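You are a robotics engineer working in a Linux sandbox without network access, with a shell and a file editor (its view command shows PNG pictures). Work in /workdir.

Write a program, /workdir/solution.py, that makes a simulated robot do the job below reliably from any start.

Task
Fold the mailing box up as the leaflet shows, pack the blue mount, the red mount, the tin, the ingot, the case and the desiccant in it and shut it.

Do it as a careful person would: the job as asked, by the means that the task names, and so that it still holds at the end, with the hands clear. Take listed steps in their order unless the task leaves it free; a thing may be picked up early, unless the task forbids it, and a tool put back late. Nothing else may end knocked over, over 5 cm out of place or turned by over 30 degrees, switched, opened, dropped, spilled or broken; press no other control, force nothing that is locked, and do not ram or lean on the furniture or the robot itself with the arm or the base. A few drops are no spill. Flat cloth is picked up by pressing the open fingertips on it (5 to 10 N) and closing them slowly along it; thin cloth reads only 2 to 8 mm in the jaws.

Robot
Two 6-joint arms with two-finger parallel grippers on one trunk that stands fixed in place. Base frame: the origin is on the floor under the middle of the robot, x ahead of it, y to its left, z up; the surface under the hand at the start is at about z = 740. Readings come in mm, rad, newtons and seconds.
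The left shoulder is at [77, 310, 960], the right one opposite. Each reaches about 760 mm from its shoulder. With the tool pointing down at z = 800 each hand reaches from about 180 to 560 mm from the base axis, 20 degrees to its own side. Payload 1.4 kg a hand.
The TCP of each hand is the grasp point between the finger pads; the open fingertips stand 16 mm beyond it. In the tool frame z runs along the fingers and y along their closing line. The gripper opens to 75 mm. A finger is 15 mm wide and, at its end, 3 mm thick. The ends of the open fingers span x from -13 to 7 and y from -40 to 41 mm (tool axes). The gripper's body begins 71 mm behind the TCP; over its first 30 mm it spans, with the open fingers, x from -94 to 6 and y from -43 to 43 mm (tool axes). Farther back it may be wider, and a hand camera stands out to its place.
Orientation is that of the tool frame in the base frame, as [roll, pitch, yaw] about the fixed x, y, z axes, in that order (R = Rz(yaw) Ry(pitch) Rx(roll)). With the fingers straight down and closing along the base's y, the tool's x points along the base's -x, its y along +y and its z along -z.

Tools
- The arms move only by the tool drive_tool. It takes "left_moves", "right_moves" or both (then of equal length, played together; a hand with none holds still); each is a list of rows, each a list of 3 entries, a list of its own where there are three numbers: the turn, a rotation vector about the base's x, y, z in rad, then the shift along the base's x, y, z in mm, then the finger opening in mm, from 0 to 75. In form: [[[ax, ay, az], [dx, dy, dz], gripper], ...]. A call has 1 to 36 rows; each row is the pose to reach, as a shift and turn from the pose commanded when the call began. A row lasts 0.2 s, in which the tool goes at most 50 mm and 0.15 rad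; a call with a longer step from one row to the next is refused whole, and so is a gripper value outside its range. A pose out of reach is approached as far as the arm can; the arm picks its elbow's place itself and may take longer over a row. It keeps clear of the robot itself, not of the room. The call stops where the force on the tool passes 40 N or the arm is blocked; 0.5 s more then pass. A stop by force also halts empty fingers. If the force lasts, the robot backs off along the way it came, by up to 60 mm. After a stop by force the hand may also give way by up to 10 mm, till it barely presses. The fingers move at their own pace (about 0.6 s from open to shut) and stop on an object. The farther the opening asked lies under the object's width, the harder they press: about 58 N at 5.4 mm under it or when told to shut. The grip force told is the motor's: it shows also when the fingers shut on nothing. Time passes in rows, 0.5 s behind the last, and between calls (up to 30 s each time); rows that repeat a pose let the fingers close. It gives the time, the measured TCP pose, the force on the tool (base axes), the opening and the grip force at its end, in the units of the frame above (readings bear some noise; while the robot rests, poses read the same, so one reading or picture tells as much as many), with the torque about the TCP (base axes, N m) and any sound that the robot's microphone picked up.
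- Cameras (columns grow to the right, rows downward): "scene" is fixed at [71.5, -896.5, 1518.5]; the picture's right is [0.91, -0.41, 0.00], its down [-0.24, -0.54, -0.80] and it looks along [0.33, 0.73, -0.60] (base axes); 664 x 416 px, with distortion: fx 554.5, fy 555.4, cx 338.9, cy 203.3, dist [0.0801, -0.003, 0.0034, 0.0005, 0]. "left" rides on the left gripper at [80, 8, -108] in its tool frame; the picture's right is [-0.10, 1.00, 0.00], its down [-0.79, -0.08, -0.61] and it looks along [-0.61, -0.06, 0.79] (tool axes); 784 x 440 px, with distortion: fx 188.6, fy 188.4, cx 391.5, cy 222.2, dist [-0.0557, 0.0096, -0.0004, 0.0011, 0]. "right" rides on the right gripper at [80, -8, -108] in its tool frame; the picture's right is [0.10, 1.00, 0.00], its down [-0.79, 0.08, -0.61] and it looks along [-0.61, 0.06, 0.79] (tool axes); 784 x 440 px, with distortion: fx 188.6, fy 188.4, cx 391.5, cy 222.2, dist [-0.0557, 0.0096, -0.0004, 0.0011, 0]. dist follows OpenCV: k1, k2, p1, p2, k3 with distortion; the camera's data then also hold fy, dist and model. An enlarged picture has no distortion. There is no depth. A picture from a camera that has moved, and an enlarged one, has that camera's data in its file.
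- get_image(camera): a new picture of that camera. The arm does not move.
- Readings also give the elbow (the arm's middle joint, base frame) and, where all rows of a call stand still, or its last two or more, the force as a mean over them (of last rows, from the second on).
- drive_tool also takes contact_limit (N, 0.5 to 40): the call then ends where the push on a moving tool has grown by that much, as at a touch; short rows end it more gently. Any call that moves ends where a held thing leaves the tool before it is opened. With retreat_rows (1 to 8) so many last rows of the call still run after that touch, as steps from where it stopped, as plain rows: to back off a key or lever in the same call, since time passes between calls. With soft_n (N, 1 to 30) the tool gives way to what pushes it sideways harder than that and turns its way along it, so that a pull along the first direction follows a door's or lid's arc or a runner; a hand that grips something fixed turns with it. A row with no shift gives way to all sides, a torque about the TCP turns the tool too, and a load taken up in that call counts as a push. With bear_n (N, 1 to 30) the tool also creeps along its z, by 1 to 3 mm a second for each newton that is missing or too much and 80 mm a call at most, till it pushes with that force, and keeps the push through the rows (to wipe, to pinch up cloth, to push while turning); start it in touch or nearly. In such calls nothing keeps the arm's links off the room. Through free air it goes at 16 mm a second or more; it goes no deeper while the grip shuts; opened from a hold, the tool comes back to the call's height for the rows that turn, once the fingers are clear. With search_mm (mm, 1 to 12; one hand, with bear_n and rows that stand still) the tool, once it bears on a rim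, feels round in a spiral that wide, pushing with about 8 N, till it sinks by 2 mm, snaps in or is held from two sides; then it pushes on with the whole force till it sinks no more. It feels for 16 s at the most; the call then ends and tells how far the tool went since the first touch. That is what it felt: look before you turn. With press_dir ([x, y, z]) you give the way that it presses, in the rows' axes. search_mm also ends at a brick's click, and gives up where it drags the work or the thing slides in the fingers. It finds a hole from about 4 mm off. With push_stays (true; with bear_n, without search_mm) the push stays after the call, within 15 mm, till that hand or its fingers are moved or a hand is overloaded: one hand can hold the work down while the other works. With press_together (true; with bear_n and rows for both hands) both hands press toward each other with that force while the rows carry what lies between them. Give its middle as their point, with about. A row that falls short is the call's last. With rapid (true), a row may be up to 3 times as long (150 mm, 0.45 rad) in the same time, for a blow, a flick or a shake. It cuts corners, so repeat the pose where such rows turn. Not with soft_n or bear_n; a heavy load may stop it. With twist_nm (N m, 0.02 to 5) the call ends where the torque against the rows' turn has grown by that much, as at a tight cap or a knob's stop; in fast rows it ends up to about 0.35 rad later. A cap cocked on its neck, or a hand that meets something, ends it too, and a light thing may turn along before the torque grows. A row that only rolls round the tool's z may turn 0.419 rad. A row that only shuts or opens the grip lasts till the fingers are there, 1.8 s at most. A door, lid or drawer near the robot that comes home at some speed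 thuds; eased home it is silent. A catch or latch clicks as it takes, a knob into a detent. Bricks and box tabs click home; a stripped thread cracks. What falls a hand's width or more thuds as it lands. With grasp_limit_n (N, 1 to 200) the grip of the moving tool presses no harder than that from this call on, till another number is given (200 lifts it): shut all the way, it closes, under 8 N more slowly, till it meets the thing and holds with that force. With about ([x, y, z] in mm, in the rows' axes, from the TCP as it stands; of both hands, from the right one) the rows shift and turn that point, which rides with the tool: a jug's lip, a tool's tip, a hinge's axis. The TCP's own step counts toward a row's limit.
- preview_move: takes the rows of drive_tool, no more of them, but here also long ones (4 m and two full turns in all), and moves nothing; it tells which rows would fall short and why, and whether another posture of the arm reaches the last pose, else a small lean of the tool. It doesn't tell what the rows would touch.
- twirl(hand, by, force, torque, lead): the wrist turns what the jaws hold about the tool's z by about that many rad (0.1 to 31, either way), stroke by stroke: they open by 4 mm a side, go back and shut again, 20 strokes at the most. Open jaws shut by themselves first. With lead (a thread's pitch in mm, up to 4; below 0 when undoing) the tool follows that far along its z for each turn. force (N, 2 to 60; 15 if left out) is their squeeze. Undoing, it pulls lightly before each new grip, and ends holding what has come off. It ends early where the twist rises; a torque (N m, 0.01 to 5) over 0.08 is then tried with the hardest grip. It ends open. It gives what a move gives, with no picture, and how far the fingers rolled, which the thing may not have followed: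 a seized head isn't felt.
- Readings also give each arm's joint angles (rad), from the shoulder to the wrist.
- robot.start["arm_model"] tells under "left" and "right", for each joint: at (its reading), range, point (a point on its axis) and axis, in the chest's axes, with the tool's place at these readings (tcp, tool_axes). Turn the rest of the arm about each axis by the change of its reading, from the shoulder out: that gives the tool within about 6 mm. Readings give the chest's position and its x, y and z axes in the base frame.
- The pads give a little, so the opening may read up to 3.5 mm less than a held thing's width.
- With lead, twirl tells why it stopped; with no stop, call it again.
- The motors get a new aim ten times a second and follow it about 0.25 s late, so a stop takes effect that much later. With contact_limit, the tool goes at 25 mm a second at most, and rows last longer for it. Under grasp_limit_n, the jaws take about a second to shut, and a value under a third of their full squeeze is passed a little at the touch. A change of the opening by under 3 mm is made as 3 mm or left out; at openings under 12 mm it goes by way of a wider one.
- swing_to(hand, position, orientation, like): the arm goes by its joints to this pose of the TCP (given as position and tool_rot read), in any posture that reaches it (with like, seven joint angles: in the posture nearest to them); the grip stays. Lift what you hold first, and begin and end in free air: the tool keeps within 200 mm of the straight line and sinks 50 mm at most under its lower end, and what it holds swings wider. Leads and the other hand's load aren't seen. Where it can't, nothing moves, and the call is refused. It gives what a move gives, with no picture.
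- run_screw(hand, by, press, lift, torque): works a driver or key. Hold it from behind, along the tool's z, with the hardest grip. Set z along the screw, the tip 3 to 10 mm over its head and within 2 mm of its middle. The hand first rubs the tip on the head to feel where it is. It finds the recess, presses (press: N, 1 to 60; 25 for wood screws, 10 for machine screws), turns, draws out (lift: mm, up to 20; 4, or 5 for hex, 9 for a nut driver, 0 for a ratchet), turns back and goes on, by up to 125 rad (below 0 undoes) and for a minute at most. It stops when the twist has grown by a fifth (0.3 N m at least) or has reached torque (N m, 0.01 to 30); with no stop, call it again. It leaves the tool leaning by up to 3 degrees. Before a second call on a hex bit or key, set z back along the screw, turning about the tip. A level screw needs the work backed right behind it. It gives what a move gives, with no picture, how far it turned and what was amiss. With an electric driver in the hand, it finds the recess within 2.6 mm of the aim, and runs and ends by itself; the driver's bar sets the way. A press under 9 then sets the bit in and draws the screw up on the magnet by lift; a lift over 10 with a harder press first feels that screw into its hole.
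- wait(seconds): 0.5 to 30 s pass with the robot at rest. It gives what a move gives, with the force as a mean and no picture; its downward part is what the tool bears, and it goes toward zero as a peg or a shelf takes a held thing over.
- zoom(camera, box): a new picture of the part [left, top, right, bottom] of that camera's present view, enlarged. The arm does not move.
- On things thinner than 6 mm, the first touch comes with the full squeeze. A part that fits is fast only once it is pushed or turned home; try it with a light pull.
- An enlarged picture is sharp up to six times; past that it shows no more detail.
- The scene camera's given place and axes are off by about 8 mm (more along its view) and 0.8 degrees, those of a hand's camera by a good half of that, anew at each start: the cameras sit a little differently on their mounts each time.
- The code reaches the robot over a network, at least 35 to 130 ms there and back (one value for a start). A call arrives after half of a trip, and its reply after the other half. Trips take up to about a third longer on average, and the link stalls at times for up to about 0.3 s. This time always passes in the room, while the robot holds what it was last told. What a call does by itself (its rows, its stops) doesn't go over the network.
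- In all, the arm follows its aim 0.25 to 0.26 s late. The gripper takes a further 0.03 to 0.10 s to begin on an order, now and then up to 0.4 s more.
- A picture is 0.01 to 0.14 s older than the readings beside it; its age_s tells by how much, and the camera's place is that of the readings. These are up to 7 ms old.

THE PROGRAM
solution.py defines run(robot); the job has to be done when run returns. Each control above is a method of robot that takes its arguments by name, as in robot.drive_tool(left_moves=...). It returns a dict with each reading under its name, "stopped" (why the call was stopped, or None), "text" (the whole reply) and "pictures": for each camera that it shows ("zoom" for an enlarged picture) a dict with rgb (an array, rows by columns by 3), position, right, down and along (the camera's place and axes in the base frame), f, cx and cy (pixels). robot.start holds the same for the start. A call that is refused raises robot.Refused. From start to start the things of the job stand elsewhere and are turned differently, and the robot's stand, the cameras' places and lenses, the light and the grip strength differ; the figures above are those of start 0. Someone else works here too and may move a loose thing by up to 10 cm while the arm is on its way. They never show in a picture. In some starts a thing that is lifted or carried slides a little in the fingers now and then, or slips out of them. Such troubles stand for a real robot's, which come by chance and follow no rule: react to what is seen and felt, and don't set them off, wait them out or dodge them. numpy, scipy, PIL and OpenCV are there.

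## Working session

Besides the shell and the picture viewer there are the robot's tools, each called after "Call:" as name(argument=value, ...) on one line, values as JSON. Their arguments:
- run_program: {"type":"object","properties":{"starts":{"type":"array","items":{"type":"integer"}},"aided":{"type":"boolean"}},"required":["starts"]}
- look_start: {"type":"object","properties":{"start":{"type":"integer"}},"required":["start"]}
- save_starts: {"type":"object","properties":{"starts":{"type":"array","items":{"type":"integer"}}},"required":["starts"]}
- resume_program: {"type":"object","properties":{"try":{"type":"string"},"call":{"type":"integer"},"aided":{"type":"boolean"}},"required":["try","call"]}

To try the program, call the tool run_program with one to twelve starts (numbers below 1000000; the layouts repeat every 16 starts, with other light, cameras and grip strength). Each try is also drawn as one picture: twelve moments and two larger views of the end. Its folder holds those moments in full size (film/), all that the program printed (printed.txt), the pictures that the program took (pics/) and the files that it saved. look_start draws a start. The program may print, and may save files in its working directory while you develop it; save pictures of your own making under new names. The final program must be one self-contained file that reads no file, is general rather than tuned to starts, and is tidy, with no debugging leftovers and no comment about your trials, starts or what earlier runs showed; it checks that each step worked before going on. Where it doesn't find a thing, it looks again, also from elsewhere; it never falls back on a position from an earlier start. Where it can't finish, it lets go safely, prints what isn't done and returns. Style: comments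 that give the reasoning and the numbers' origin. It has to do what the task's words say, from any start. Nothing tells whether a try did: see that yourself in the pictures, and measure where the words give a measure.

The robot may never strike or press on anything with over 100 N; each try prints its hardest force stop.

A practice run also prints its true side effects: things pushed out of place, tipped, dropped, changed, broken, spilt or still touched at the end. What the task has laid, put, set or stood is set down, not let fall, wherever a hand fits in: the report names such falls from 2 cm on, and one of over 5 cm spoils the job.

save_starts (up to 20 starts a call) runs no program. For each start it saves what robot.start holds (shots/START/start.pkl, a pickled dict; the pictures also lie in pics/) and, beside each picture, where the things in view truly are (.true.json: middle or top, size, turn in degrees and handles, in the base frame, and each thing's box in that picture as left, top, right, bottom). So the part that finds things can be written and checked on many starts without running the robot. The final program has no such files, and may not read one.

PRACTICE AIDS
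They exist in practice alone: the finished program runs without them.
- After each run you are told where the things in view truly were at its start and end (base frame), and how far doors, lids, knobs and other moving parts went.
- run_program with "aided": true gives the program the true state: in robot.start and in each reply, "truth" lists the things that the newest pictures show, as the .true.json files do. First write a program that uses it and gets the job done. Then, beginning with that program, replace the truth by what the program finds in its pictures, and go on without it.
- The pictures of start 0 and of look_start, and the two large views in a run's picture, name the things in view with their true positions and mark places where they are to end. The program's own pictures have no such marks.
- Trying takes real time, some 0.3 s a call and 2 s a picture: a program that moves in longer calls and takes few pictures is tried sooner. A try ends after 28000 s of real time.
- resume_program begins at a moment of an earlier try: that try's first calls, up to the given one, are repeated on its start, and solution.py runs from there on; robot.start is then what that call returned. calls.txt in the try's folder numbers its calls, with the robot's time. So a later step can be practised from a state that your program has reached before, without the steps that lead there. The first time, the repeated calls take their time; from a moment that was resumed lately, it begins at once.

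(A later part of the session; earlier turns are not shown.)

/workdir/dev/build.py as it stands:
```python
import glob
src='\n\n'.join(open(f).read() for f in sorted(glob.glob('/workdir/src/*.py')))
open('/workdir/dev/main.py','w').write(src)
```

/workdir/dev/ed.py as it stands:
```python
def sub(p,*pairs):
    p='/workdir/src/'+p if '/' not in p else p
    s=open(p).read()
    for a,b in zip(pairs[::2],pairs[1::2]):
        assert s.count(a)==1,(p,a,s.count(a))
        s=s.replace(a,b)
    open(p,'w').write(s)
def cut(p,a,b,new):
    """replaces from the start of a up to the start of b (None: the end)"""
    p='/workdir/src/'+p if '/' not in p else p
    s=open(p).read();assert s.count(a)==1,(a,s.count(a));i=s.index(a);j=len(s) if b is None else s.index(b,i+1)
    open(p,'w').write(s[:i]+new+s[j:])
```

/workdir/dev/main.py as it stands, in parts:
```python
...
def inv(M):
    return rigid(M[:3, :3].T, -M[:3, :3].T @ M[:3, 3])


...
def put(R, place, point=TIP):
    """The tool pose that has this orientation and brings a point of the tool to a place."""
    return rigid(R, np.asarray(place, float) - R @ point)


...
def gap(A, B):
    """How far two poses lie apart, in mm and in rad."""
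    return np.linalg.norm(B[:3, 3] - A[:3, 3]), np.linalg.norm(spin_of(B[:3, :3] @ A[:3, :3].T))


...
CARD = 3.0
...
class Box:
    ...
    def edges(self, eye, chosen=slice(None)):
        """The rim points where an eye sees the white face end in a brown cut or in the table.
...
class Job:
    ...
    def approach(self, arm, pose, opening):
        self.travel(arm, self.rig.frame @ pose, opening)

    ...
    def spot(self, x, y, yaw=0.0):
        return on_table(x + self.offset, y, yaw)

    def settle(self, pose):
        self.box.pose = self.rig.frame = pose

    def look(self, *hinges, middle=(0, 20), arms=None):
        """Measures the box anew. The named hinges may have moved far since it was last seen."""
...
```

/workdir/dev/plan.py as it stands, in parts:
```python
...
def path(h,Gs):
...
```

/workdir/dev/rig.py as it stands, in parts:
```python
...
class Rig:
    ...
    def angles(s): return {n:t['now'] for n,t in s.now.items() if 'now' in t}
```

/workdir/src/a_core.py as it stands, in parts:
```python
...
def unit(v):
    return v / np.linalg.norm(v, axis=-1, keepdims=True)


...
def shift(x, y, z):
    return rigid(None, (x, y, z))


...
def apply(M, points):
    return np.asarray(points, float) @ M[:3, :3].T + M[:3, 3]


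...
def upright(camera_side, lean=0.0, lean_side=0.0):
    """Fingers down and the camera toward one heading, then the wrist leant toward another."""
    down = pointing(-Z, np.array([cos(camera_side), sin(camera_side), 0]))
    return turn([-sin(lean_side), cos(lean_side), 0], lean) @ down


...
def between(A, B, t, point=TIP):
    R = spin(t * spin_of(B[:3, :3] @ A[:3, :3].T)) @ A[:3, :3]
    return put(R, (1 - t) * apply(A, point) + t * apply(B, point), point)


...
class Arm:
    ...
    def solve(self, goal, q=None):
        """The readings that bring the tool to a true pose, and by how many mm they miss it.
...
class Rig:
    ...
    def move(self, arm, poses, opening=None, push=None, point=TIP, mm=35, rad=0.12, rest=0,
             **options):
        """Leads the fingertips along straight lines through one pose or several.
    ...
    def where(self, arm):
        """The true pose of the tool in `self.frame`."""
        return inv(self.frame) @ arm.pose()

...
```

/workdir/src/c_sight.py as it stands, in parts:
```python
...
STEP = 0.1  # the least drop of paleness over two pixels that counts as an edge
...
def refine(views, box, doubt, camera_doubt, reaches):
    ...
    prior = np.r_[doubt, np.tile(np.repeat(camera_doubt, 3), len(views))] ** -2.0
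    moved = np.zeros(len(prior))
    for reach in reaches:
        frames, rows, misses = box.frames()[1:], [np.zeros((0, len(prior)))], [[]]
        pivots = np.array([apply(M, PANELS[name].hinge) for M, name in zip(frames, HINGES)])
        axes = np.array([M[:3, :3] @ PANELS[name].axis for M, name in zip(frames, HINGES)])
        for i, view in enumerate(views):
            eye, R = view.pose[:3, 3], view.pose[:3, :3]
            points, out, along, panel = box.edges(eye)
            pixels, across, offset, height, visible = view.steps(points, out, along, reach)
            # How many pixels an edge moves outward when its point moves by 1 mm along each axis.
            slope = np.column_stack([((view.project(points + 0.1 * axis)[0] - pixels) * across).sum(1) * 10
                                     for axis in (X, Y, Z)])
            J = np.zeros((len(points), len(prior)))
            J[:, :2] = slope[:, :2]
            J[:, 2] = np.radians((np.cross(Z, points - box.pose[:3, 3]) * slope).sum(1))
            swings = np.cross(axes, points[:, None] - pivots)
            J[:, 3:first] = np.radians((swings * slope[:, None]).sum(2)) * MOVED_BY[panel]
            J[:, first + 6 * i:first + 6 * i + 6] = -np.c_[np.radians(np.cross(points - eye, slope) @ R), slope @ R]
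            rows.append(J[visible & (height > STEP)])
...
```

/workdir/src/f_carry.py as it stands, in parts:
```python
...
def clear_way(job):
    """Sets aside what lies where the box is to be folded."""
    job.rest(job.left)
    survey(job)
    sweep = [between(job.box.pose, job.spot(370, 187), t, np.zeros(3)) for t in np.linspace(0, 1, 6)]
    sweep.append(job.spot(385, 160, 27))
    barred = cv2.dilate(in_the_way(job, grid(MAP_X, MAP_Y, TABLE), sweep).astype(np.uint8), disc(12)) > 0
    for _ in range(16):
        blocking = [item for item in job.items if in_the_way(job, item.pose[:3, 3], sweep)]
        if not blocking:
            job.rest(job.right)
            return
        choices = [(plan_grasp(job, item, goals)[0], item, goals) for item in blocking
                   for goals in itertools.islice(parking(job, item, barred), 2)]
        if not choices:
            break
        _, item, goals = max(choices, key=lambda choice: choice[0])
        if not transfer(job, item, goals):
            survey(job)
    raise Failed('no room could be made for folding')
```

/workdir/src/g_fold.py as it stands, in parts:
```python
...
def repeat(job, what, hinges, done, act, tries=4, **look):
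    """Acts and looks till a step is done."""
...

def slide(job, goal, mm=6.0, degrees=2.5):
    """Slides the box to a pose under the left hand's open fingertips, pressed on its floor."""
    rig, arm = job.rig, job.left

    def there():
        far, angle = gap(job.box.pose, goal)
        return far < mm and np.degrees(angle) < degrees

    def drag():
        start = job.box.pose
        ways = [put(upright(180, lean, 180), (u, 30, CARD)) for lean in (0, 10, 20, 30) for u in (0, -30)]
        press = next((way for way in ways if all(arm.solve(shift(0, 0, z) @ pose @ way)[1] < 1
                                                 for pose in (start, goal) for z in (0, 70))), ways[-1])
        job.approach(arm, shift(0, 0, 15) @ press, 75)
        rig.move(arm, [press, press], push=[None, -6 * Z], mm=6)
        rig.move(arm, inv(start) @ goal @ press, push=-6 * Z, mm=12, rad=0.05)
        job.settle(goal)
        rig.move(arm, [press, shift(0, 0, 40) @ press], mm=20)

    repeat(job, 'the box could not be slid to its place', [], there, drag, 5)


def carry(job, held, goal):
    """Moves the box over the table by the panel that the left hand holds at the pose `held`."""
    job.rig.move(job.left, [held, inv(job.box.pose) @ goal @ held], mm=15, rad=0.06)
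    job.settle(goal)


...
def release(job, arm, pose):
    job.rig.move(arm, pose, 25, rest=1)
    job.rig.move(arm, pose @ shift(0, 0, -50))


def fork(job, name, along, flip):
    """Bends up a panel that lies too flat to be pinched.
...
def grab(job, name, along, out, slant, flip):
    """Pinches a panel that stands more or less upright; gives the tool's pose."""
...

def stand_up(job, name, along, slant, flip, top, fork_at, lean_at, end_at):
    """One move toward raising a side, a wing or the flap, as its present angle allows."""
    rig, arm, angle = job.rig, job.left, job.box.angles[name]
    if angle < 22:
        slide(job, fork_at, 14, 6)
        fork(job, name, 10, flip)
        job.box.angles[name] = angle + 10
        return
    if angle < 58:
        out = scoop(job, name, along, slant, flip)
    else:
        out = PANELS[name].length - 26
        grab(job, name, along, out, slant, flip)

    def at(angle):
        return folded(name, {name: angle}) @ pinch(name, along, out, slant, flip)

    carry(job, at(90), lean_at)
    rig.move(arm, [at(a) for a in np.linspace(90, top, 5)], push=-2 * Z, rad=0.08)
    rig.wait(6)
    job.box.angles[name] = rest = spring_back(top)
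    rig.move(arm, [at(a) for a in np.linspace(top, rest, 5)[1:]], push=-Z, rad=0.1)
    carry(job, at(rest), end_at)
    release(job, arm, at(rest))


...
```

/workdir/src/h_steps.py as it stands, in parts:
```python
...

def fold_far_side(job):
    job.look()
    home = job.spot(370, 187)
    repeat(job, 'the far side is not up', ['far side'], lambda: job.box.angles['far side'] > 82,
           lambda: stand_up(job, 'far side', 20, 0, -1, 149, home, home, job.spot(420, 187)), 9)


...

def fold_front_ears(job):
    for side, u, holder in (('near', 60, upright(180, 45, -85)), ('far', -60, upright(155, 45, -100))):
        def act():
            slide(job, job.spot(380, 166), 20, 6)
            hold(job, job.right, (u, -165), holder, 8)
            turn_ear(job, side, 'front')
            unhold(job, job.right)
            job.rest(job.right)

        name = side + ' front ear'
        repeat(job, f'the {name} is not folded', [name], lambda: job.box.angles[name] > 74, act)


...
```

Call:
run_program(starts=[1,6,8,14], aided=true)

```text
start 1: the program ran to its end; ended at 663 s after 423 calls; force stops 0; side effects: none; picture: runs/062_start1/film.png
truly, at the start (base frame, mm): mailing box middle [362.0, 145.0, 741.0], turned 48.0 degrees; blue mount middle [217.0, -164.0, 749.0], turned -102.0 degrees; mailing box inside top [361.0, 147.0, 743.0], turned 48.0 degrees; red mount middle [294.0, -301.0, 749.0], turned 141.0 degrees; tin middle [303.0, -103.0, 750.0], turned -49.0 degrees; ingot middle [486.0, -218.0, 748.0], turned 88.0 degrees; case middle [384.0, -219.0, 749.0], turned -167.0 degrees; desiccant middle [413.0, -160.0, 751.0], turned -86.0 degrees; mailing box left side middle [282.0, 55.0, 741.0], turned to 0.0 degrees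 (shut 90.0, open 0.0); mailing box left back ear middle [200.0, 128.0, 741.0], turned to 0.0 degrees (shut 90.0, open 0.0); mailing box left front ear middle [366.0, -19.0, 741.0], turned to -0.0 degrees (shut 90.0, open 0.0); mailing box back wall middle [279.0, 219.0, 741.0], turned to -0.0 degrees (shut 90.0, open 0.0); mailing box front wall middle [445.0, 72.0, 741.0], turned to -0.0 degrees (shut 90.0, open 0.0); mailing box wall top middle [465.0, 54.0, 741.0], turned to -0.0 degrees (shut 90.0, open 0.0); mailing box inner wall middle [485.0, 36.0, 741.0], turned to -0.0 degrees (shut 90.0, open 0.0); mailing box left lid wing middle [124.0, 208.0, 741.0], turned to 0.0 degrees (shut 90.0, open 0.0)
truly, at the end (base frame, mm): mailing box middle [366.0, 192.0, 741.0], turned 38.0 degrees; blue mount middle [217.0, -164.0, 749.0], turned -102.0 degrees; mailing box inside top [365.0, 193.0, 743.0], turned 38.0 degrees; red mount middle [294.0, -301.0, 749.0], turned 141.0 degrees; tin middle [391.0, -308.0, 750.0], turned -96.0 degrees; ingot middle [486.0, -218.0, 748.0], turned 88.0 degrees; case middle [384.0, -219.0, 749.0], turned -167.0 degrees; desiccant middle [413.0, -160.0, 751.0], turned -86.0 degrees; mailing box right side middle [462.0, 265.0, 742.0], turned to 0.0 degrees (shut 90.0, open 0.0); mailing box front wall middle [434.0, 104.0, 742.0], turned to 0.0 degrees (shut 90.0, open 0.0); mailing box back wall middle [299.0, 280.0, 741.0], turned to 0.0 degrees (shut 90.0, open 0.0); mailing box right front ear middle [530.0, 176.0, 742.0], turned to 0.1 degrees (shut 90.0, open 0.0); mailing box wall top middle [450.0, 82.0, 742.0], turned to -0.0 degrees (shut 90.0, open 0.0); mailing box right back ear middle [395.0, 353.0, 742.0], turned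 to 0.0 degrees (shut 90.0, open 0.0); mailing box inner wall middle [467.0, 61.0, 742.0], turned to -0.0 degrees (shut 90.0, open 0.0); mailing box left side middle [271.0, 118.0, 742.0], turned to 0.1 degrees (shut 90.0, open 0.0)
truly, parts that move: mailing box left side turns from 90 (shut) to 0 (open) degrees: 0 at the start, 0 to 0.2 on the way, 0.1 at the end; mailing box left back ear turns from 90 (shut) to 0 (open) degrees: 0 at the start, 0 to 0.1 on the way, 0 at the end; mailing box left front ear turns from 90 (shut) to 0 (open) degrees: -0 at the start, -0 to -0 on the way, -0 at the end; mailing box back wall turns from 90 (shut) to 0 (open) degrees: -0 at the start, -0 to 0.1 on the way, 0 at the end; mailing box front wall turns from 90 (shut) to 0 (open) degrees: -0 at the start, -0 to 0.1 on the way, 0 at the end; mailing box wall top turns from 90 (shut) to 0 (open) degrees: -0 at the start, -0 to -0 on the way, -0 at the end; mailing box inner wall turns from 90 (shut) to 0 (open) degrees: -0 at the start, -0 to -0 on the way, -0 at the end; mailing box left lid wing turns from 90 (shut) to 0 (open) degrees: 0 at the start, 0 to 0 on the way, 0 at the end

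start 6: the program ran to its end; ended at 638 s after 462 calls; force stops 0; side effects: none; picture: runs/062_start6/film.png
truly, at the start (base frame, mm): mailing box middle [342.0, 243.0, 741.0], turned -33.0 degrees; blue mount middle [241.0, -19.0, 749.0], turned -110.0 degrees; mailing box inside top [342.0, 244.0, 743.0], turned -33.0 degrees; red mount middle [312.0, -42.0, 749.0], turned 84.0 degrees; tin middle [237.0, -99.0, 750.0], turned 5.0 degrees; ingot middle [394.0, 32.0, 748.0], turned 66.0 degrees; case middle [579.0, -141.0, 749.0], turned 2.0 degrees; desiccant middle [353.0, -104.0, 751.0], turned 85.0 degrees; mailing box front wall middle [281.0, 150.0, 741.0], turned to -0.0 degrees (shut 90.0, open 0.0); mailing box wall top middle [266.0, 127.0, 741.0], turned to -0.0 degrees (shut 90.0, open 0.0); mailing box right side middle [443.0, 177.0, 741.0], turned to 0.0 degrees (shut 90.0, open 0.0); mailing box inner wall middle [252.0, 104.0, 741.0], turned to -0.0 degrees (shut 90.0, open 0.0); mailing box left side middle [240.0, 308.0, 741.0], turned to -0.0 degrees (shut 90.0, open 0.0); mailing box right front ear middle [382.0, 83.0, 741.0], turned to 0.0 degrees (shut 90.0, open 0.0); mailing box back wall middle [402.0, 335.0, 741.0], turned to 0.0 degrees (shut 90.0, open 0.0); mailing box left front ear middle [179.0, 214.0, 741.0], turned to -0.0 degrees (shut 90.0, open 0.0)
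truly, at the end (base frame, mm): mailing box middle [369.0, 183.0, 741.0], turned -26.0 degrees; blue mount middle [474.0, -216.0, 749.0], turned 156.0 degrees; mailing box inside top [369.0, 185.0, 743.0], turned -26.0 degrees; red mount middle [329.0, -195.0, 749.0], turned 60.0 degrees; tin middle [237.0, -99.0, 750.0], turned 5.0 degrees; ingot middle [399.0, -227.0, 748.0], turned -77.0 degrees; case middle [579.0, -141.0, 749.0], turned 2.0 degrees; desiccant middle [414.0, -151.0, 751.0], turned 78.0 degrees; mailing box back wall middle [418.0, 282.0, 741.0], turned to -0.0 degrees (shut 90.0, open 0.0); mailing box right side middle [477.0, 130.0, 742.0], turned to 0.0 degrees (shut 90.0, open 0.0); mailing box right back ear middle [525.0, 229.0, 742.0], turned to 0.1 degrees (shut 90.0, open 0.0); mailing box front wall middle [320.0, 84.0, 742.0], turned to 0.0 degrees (shut 90.0, open 0.0); mailing box left side middle [260.0, 237.0, 742.0], turned to 0.0 degrees (shut 90.0, open 0.0); mailing box right front ear middle [427.0, 29.0, 742.0], turned to -0.0 degrees (shut 90.0, open 0.0); mailing box left back ear middle [309.0, 335.0, 742.0], turned to 0.1 degrees (shut 90.0, open 0.0); mailing box lid middle [464.0, 377.0, 741.0], turned to 0.0 degrees (shut 90.0, open 0.0)
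truly, parts that move: mailing box front wall turns from 90 (shut) to 0 (open) degrees: -0 at the start, -0 to -0 on the way, 0 at the end; mailing box wall top turns from 90 (shut) to 0 (open) degrees: -0 at the start, -0 to -0 on the way, -0 at the end; mailing box right side turns from 90 (shut) to 0 (open) degrees: 0 at the start, 0 to 0.1 on the way, 0 at the end; mailing box inner wall turns from 90 (shut) to 0 (open) degrees: -0 at the start, -0 to -0 on the way, -0 at the end; mailing box left side turns from 90 (shut) to 0 (open) degrees: -0 at the start, -0 to -0 on the way, 0 at the end; mailing box right front ear turns from 90 (shut) to 0 (open) degrees: 0 at the start, 0 to 0 on the way, -0 at the end; mailing box back wall turns from 90 (shut) to 0 (open) degrees: 0 at the start, 0 to 0.1 on the way, -0 at the end; mailing box left front ear turns from 90 (shut) to 0 (open) degrees: -0 at the start, -0 to -0 on the way, -0 at the end

start 8: the program ran to its end; ended at 62 s after 39 calls; force stops 0; side effects: none; picture: runs/062_start8/film.png
truly, at the start (base frame, mm): mailing box middle [442.0, 260.0, 741.0], turned 6.0 degrees; blue mount middle [461.0, -214.0, 749.0], turned -122.0 degrees; mailing box inside top [442.0, 261.0, 743.0], turned 6.0 degrees; red mount middle [297.0, -22.0, 749.0], turned 44.0 degrees; tin middle [362.0, -301.0, 750.0], turned 99.0 degrees; ingot middle [477.0, 10.0, 748.0], turned -9.0 degrees; case middle [476.0, -122.0, 749.0], turned 105.0 degrees; desiccant middle [613.0, -97.0, 751.0], turned -170.0 degrees; mailing box left front ear middle [334.0, 135.0, 741.0], turned to -0.0 degrees (shut 90.0, open 0.0); mailing box wall top middle [456.0, 122.0, 741.0], turned to -0.0 degrees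 (shut 90.0, open 0.0); mailing box front wall middle [453.0, 149.0, 741.0], turned to -0.0 degrees (shut 90.0, open 0.0); mailing box inner wall middle [459.0, 95.0, 741.0], turned to 0.0 degrees (shut 90.0, open 0.0); mailing box left side middle [322.0, 247.0, 741.0], turned to 0.0 degrees (shut 90.0, open 0.0); mailing box left back ear middle [311.0, 357.0, 741.0], turned to 0.0 degrees (shut 90.0, open 0.0); mailing box right front ear middle [573.0, 160.0, 741.0], turned to -0.0 degrees (shut 90.0, open 0.0); mailing box back wall middle [431.0, 370.0, 741.0], turned to -0.0 degrees (shut 90.0, open 0.0)
truly, at the end (base frame, mm): mailing box middle [442.0, 260.0, 741.0], turned 6.0 degrees; blue mount middle [461.0, -214.0, 749.0], turned -122.0 degrees; mailing box inside top [442.0, 261.0, 743.0], turned 6.0 degrees; red mount middle [297.0, -22.0, 749.0], turned 44.0 degrees; tin middle [362.0, -301.0, 750.0], turned 99.0 degrees; ingot middle [477.0, 10.0, 748.0], turned -9.0 degrees; case middle [476.0, -122.0, 749.0], turned 105.0 degrees; desiccant middle [613.0, -97.0, 751.0], turned -170.0 degrees; mailing box inner wall middle [459.0, 95.0, 741.0], turned to 0.0 degrees (shut 90.0, open 0.0); mailing box left lid wing middle [310.0, 467.0, 741.0], turned to 0.0 degrees (shut 90.0, open 0.0); mailing box lid middle [420.0, 475.0, 741.0], turned to 0.0 degrees (shut 90.0, open 0.0); mailing box left front ear middle [334.0, 135.0, 741.0], turned to -0.0 degrees (shut 90.0, open 0.0); mailing box left back ear middle [311.0, 357.0, 741.0], turned to 0.0 degrees (shut 90.0, open 0.0); mailing box wall top middle [456.0, 122.0, 741.0], turned to -0.0 degrees (shut 90.0, open 0.0); mailing box back wall middle [431.0, 370.0, 741.0], turned to -0.0 degrees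 (shut 90.0, open 0.0); mailing box lid flap middle [410.0, 575.0, 741.0], turned to 0.0 degrees (shut 90.0, open 0.0)
truly, parts that move: mailing box left front ear turns from 90 (shut) to 0 (open) degrees: -0 at the start, -0 to -0 on the way, -0 at the end; mailing box wall top turns from 90 (shut) to 0 (open) degrees: -0 at the start, -0 to -0 on the way, -0 at the end; mailing box front wall turns from 90 (shut) to 0 (open) degrees: -0 at the start, -0 to -0 on the way, -0 at the end; mailing box inner wall turns from 90 (shut) to 0 (open) degrees: 0 at the start, 0 to 0 on the way, 0 at the end; mailing box left side turns from 90 (shut) to 0 (open) degrees: 0 at the start, 0 to 0 on the way, 0 at the end; mailing box left back ear turns from 90 (shut) to 0 (open) degrees: 0 at the start, 0 to 0 on the way, 0 at the end; mailing box right front ear turns from 90 (shut) to 0 (open) degrees: -0 at the start, -0 to -0 on the way, -0 at the end; mailing box back wall turns from 90 (shut) to 0 (open) degrees: -0 at the start, -0 to -0 on the way, -0 at the end

start 14: the program ran to its end; ended at 604 s after 423 calls; force stops 0; side effects: none; picture: runs/062_start14/film.png
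truly, at the start (base frame, mm): mailing box middle [496.0, 235.0, 741.0], turned -31.0 degrees; blue mount middle [510.0, -25.0, 749.0], turned -134.0 degrees; mailing box inside top [496.0, 236.0, 743.0], turned -31.0 degrees; red mount middle [560.0, -333.0, 749.0], turned 117.0 degrees; tin middle [453.0, -270.0, 750.0], turned -53.0 degrees; ingot middle [656.0, -184.0, 748.0], turned 14.0 degrees; case middle [621.0, -110.0, 749.0], turned 127.0 degrees; desiccant middle [366.0, -188.0, 751.0], turned 14.0 degrees; mailing box left front ear middle [335.0, 199.0, 741.0], turned to -0.0 degrees (shut 90.0, open 0.0); mailing box inner wall middle [412.0, 93.0, 741.0], turned to 0.0 degrees (shut 90.0, open 0.0); mailing box wall top middle [425.0, 116.0, 741.0], turned to -0.0 degrees (shut 90.0, open 0.0); mailing box front wall middle [439.0, 139.0, 741.0], turned to -0.0 degrees (shut 90.0, open 0.0); mailing box left side middle [392.0, 296.0, 741.0], turned to 0.0 degrees (shut 90.0, open 0.0); mailing box right front ear middle [542.0, 77.0, 741.0], turned to -0.0 degrees (shut 90.0, open 0.0); mailing box right side middle [600.0, 173.0, 741.0], turned to 0.0 degrees (shut 90.0, open 0.0); mailing box left back ear middle [448.0, 391.0, 741.0], turned to 0.0 degrees (shut 90.0, open 0.0)
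truly, at the end (base frame, mm): mailing box middle [377.0, 176.0, 741.0], turned -32.0 degrees; blue mount middle [470.0, -158.0, 749.0], turned -144.0 degrees; mailing box inside top [378.0, 178.0, 743.0], turned -32.0 degrees; red mount middle [560.0, -333.0, 749.0], turned 117.0 degrees; tin middle [453.0, -270.0, 750.0], turned -53.0 degrees; ingot middle [656.0, -184.0, 748.0], turned 14.0 degrees; case middle [621.0, -110.0, 749.0], turned 127.0 degrees; desiccant middle [366.0, -188.0, 751.0], turned 14.0 degrees; mailing box back wall middle [435.0, 271.0, 741.0], turned to 0.0 degrees (shut 90.0, open 0.0); mailing box right side middle [480.0, 113.0, 742.0], turned to 0.1 degrees (shut 90.0, open 0.0); mailing box right back ear middle [538.0, 207.0, 742.0], turned to 0.2 degrees (shut 90.0, open 0.0); mailing box front wall middle [319.0, 82.0, 742.0], turned to 0.1 degrees (shut 90.0, open 0.0); mailing box left side middle [275.0, 240.0, 742.0], turned to 0.1 degrees (shut 90.0, open 0.0); mailing box left back ear middle [333.0, 333.0, 742.0], turned to 0.1 degrees (shut 90.0, open 0.0); mailing box right front ear middle [421.0, 17.0, 742.0], turned to -0.0 degrees (shut 90.0, open 0.0); mailing box lid middle [491.0, 360.0, 741.0], turned to -0.0 degrees (shut 90.0, open 0.0)
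truly, parts that move: mailing box left front ear turns from 90 (shut) to 0 (open) degrees: -0 at the start, -0 to 0.1 on the way, 0 at the end; mailing box inner wall turns from 90 (shut) to 0 (open) degrees: 0 at the start, 0 to 0 on the way, -0 at the end; mailing box wall top turns from 90 (shut) to 0 (open) degrees: -0 at the start, -0 to -0 on the way, -0 at the end; mailing box front wall turns from 90 (shut) to 0 (open) degrees: -0 at the start, -0 to 0.1 on the way, 0.1 at the end; mailing box left side turns from 90 (shut) to 0 (open) degrees: 0 at the start, 0 to 0.2 on the way, 0.1 at the end; mailing box right front ear turns from 90 (shut) to 0 (open) degrees: -0 at the start, -0 to -0 on the way, -0 at the end; mailing box right side turns from 90 (shut) to 0 (open) degrees: 0 at the start, 0 to 0.1 on the way, 0.1 at the end; mailing box left back ear turns from 90 (shut) to 0 (open) degrees: 0 at the start, 0 to 0.1 on the way, 0.1 at the end
```

```bash
cd /workdir; for r in runs/062_start{1,8}; do echo == $r; grep -v '\]     ' $r/log.txt | cut -c1-260 | head -16; done; grep -n 'drag' runs/062_start14/log.txt | head -8 | cut -c1-220; grep 'LOOK\|LETGO' runs/062_start14/log.txt | head -12 | cut -c1-200
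```

```text
== runs/062_start1
[0 0s] STEP gauge cpu 0
[26 43s] FIT left [4.1 2.2 3.4 2.7 3.2 1.7 1.9 3.7 3.9 3.7 2.9 5.9] [  0.    0.3   0.7  -1.6  -1.2  -2.4   0.   -0.    0.4   0.9   0.1  -1.3  -0.   -0.    0.   -0.9  -0.1   0.4   0.3  -3.7  -3.7 -10.7] [366.1 142.9  48.3]
[49 79s] FIT right [3.3 2.1 4.  1.8 2.  3.2 3.  2.2 2.1 2.  2.8] [-0.5 -0.3 -0.1  3.4 -1.   0.5  0.1  0.1  0.4  0.7 -0.  -1.  -0.  14.9 -0.9 -6.3  0.1  0.1 -0.1 -1.7  3.5  9. ] [366.1 142.9  48.3]
[49 79s] ROOM 143.5 571.0 -75.0 0
[51 82s] LOOK look:873<gauge True [367.6 143.8  48.4] moved [1.6 1.  0.2] err [ 5.6 -1.2  0.4] ev [201. 201.] {} 0.0s
[51 82s] STEP clear_way cpu 5
[64 102s] SURVEY ('blue', array([ 3., -1.])) ('red ', array([0., 0.])) ('tin', array([ 2., -1.])) ('ingo', array([ 0., -2.]), 0) ('case', array([ 0., -1.]), -1) ('desi', array([ 0., -2.]))
[67 107s] SPY True [('tin', array([ 1., -1.]))]
[77 121s] TRANSFER tin True [ 391. -309.  740.]
[78 123s] STEP fold_far_side cpu 7
[80 125s] LOOK look:873<fold_far_side True [369.1 142.8  48.7] moved [ 1.5 -1.   0.2] err [ 7.1 -2.2  0.7] ev [201. 201.] {} 0.0s
[87 137s] LOOK look:873<repeat True [387.7 178.3  46.3] moved [17.7 -8.7 46.3] err [ 5.7 -1.7  0.3] ev [201.8 203. ] {} 0.2s
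[94 150s] LOOK look:873<repeat True [388.7 187.3  43.9] moved [18.7  0.3 43.9] err [ 5.7 -1.7 -0.1] ev [204.3 206. ] {} 0.2s
[101 162s] LOOK look:873<repeat True [389.3 189.7  43.3] moved [19.3  2.7 43.3] err [ 6.3 -1.3  0.3] ev [205.1 206. ] {} 0.3s
[108 174s] LOOK look:873<repeat True [390.  191.8  42.5] moved [20.   4.8 42.5] err [ 6.  -2.2  0.5] ev [205.3 207. ] {} 0.3s
[115 186s] LOOK look:873<repeat True [390.  192.5  42.1] moved [20.   5.5 42.1] err [ 6.  -2.5  0.1] ev [205.1 207. ] {} 0.3s
== runs/062_start8
[0 0s] STEP gauge cpu 0
[26 42s] FIT left [4.7 2.3 3.4 5.6 5.2 2.9 2.9 4.5 4.  2.5 3.6 3.9] [-0.  -0.6  0.6  3.7  1.1  1.3  0.   0.   0.6  1.  -0.1 -0.6  0.   0.   0.  -5.9  0.2  0.  -0.5 -0.5  2.9  4.6] [425.8 259.1   5.8]
[38 62s] FAILED error("OpenCV(4.12.0) /io/opencv/modules/imgproc/src/imgwarp.cpp:1703: error: (-215:Assertion failed) !_map1.empty() in function 'remap'\n")   File "/workdir/dev/main.py", line 963, in gauge_arm
    seen = sight_blank(view, job.box, lost=arm is job.left and not sightings)
   File "/workdir/dev/main.py", line 949, in sight_blank
    spread = refine([view], blank, np.full(3 + len(HINGES), 0.01), (5, 30), (24, 18, 12, 8, 5, 3, 2, 2))
   File "/workdir/dev/main.py", line 608, in refine
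    pixels, across, offset, height, visible = view.steps(points, out, along, reach)
                                              ~~~~~~~~~~^^^^^^^^^^^^^^^^^^^^^^^^^^^
   File "/workdir/dev/main.py", line 568, in steps
    pale = cv2.remap(self.pale, line[..., 0], line[..., 1], cv2.INTER_LINEAR, borderMode=cv2.BORDER_REPLICATE)

60:[81 129s]     drag:1261<repeat l tip [-2.9 31.2 26.3] lag [-2.9  1.2 -4.6] o 74.9 F [8.7, -1.5, -1.7] m 27 
61:[82 130s]     drag:1261<repeat l tip [ 0.1 32.9 21. ] lag [0.1 2.9 3. ] o 74.9 F [-6.4, 0.8, 2.1] m 29 
62:[83 132s]     drag:1262<repeat l tip [-0.1 32.3  2.7] lag [-0.1  2.3 -0.3] o 74.9 F [1.3, 1.1, 6.5] m 31 
63:[84 135s]     drag:1263<repeat l tip [-75.2 -67.4   2.7] lag [20.7 13.7 -0.3] o 74.9 F [4.6, 0.8, 3.4] m 58 
64:[85 136s]     drag:1265<repeat l tip [-0.4 32.  40.3] lag [-0.4  2.  -2.7] o 74.9 F [-0.1, -0.4, -2.2] m 47 
67:[88 140s]     drag:1261<repeat l tip [-0.6 32.7 34.1] lag [-0.6  2.7  2.7] o 74.9 F [-9.7, 1.7, 1.7] m 39 
68:[89 141s]     drag:1261<repeat l tip [ 1.3 32.5 21. ] lag [1.3 2.5 3. ] o 74.9 F [8.6, -3.5, -1.8] m 41 
69:[90 142s]     drag:1262<repeat l tip [-0.3 31.7  2.4] lag [-0.3  1.8 -0.6] o 74.9 F [-7.7, 2.8, 7.2] m 44 
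[51 79s] LOOK look:873<gauge True [494.4 237.9 -30.4] moved [-0.6  2.6  0.1] err [-1.6  2.9  0.6] ev [198. 198.] {} 0.0s
[80 126s] LOOK look:873<fold_far_side True [493.8 238.1 -30.5] moved [-0.6  0.2 -0.2] err [-2.2  3.1  0.5] ev [198. 198.] {} 0.0s
[87 138s] LOOK look:873<repeat True [425.1 193.6 -32. ] moved [ 55.1   6.6 -32. ] err [0.1 0.6 0. ] ev [266.7 267. ] {} 0.2s
[94 148s] LOOK look:873<repeat True [406.1 185.9 -32.2] moved [ 36.1  -1.1 -32.2] err [ 0.1  0.9 -0.2] ev [257. 257.] {} 0.2s
[101 158s] LOOK look:873<repeat True [400.8 182.  -32. ] moved [ 30.8  -5.  -32. ] err [0.8 1.  0. ] ev [254. 254.] {} 0.3s
[108 169s] LOOK look:873<repeat True [397.2 181.3 -32. ] moved [ 27.2  -5.7 -32. ] err [ 0.2  2.3 -0. ] ev [254. 254.] {} 0.3s
[115 179s] LOOK look:873<repeat True [396.2 180.8 -32. ] moved [ 26.2  -6.2 -32. ] err [ 1.2  1.8 -0. ] ev [251. 251.] {} 0.3s
[115 179s] LETGO Failed('the box could not be slid to its place') ['<lambda>:1421', 'stand_up:1356', 'slide:1267', 'repeat:1245']
[118 181s] LOOK look:873<repeat True [395.8 182.2 -32.1] moved [-0.4  1.4 -0.1] err [ 0.8  3.2 -0.1] ev [236. 236.] {'far side': (0, 0.1)} 0.2s
[125 192s] LOOK look:873<repeat True [392.3 179.4 -32.2] moved [ 22.3  -7.6 -32.2] err [ 1.3  1.4 -0.2] ev [249. 249.] {} 0.3s
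[132 202s] LOOK look:873<repeat True [390.9 179.7 -32.2] moved [ 20.9  -7.3 -32.2] err [ 0.9  1.7 -0.2] ev [246. 246.] {} 0.3s
[139 212s] LOOK look:873<repeat True [388.8 179.6 -32.3] moved [ 18.8  -7.4 -32.3] err [ 0.8  2.6 -0.3] ev [247. 247.] {} 0.3s
```

```bash
cd /workdir && python3 - <<'E'
import sys;sys.path.insert(0,'/workdir/dev')
from ed import *
sub('c_sight.py',"""            points, out, along, panel = box.edges(eye)
""","""            points, out, along, panel = box.edges(eye)
            if not len(points):
                continue
""")
cut('g_fold.py','def slide(','def carry(','''def drag(job, way):
    """Shifts the flat blank under a lightly pressed fingertip. It can't be turned like that."""
    rig, arm, start = job.rig, job.left, job.box.pose
    middle, goal = apply(start, (0, 0, CARD)), shift(*way) @ start
    leans = [put(upright(180, lean, 180), middle) for lean in (0, 10, 20, 30)]
    press = inv(start) @ next((pose for pose in leans if arm.solve(shift(0, 0, 60) @ pose)[1] < 1), leans[-1])
    job.approach(arm, shift(0, 0, 15) @ press, 0)
    rig.move(arm, [press, press], push=[None, -3 * Z], mm=6)
    pull = 2.5 * unit(way @ start[:3, :3])  # against the friction of card on wood
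    rig.move(arm, inv(start) @ goal @ press, push=pull - 3 * Z, mm=12)
    rig.move(arm, shift(0, 0, 30) @ rig.where(arm), mm=15)
    job.settle(goal)


def bring(job, goal, mm, degrees):
    """Sees to it that the box is near a pose; it is carried there by a side that is up."""
    def there():
        far, angle = gap(job.box.pose, goal)
        return far < mm and np.degrees(angle) < degrees

    def act():
        if job.box.angles['near side'] > 60:
            held = grab(job, 'near side', -10, 24, 0, 1)
        else:
            held = grab(job, 'far side', 10, 24, -20, -1)
        carry(job, held, goal)
        release(job, job.left, held)

    repeat(job, 'the box could not be brought to its place', [], there, act, 3)


''')
cut('g_fold.py','def stand_up(','    if angle < 58','''def stand_up(job, name, along, slant, flip, top, lean_at, end_at):
    """One move toward raising a side, a wing or the flap, as its present angle allows."""
    rig, arm, angle = job.rig, job.left, job.box.angles[name]
    if angle < 22:
        fork(job, name, 10, flip)
        job.box.angles[name] = angle + 10
        return
''')
cut('h_steps.py','def fold_far_side','def fold_front_ears','''def lack(job):
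    """The shift that the flat blank needs for the left hand to work on its far side."""
    x, y, _ = apply(job.box.pose, (120, 10, 0))
    goal = np.clip(y, 90, 330)
    reach = job.left.points[0, 0] + np.sqrt(445 ** 2 - (goal - job.left.points[0, 1]) ** 2)
    return np.array([np.clip(x, 420, min(reach, job.far - 55)) - x, goal - y, 0])


def fold_far_side(job):
    def act():
        if job.box.angles['far side'] < 58 and np.linalg.norm(lack(job)) > 16:
            drag(job, lack(job))
        else:
            stand_up(job, 'far side', 20, 0, -1, 149, job.spot(370, 187), job.spot(420, 187))

    job.look()
    repeat(job, 'the far side is not up', ['far side'], lambda: job.box.angles['far side'] > 82, act, 14)


def fold_near_side(job):
    def act():
        bring(job, job.spot(420, 187), 25, 12)
        stand_up(job, 'near side', -40, 30, 1, 149, job.spot(385, 160, 27), job.spot(380, 166))

    repeat(job, 'the near side is not up', ['near side'], lambda: job.box.angles['near side'] > 82, act, 10)


''')
sub('h_steps.py',"slide(job, job.spot(380, 166), 20, 6)","bring(job, job.spot(380, 166), 20, 6)")
sub('f_carry.py',"""    sweep = [between(job.box.pose, job.spot(370, 187), t, np.zeros(3)) for t in np.linspace(0, 1, 6)]
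    sweep.append(job.spot(385, 160, 27))
""","""    drawn = shift(*lack(job)) @ job.box.pose
    sweep = [between(drawn, job.spot(370, 187), t, np.zeros(3)) for t in np.linspace(0, 1, 6)]
    sweep += [job.box.pose, job.spot(385, 160, 27)]
""")
E
python3 dev/build.py && python3 -c "import sys;sys.path.insert(0,'dev');import main"
cat > dev/lg.sh <<'E'
#!/bin/bash
# lg.sh RUN [from-step] [width]
for r in /workdir/runs/$1*; do echo "== $(basename $r)"; grep -v '\]     ' $r/log.txt | sed -n "/STEP ${2:-}/,\$p" | sed 's/look:[0-9]*<[a-z_<>]* //; s/array//g; s/  */ /g' | cut -c1-${3:-190}; done
E
chmod +x dev/lg.sh
```

```text
(no output)
```

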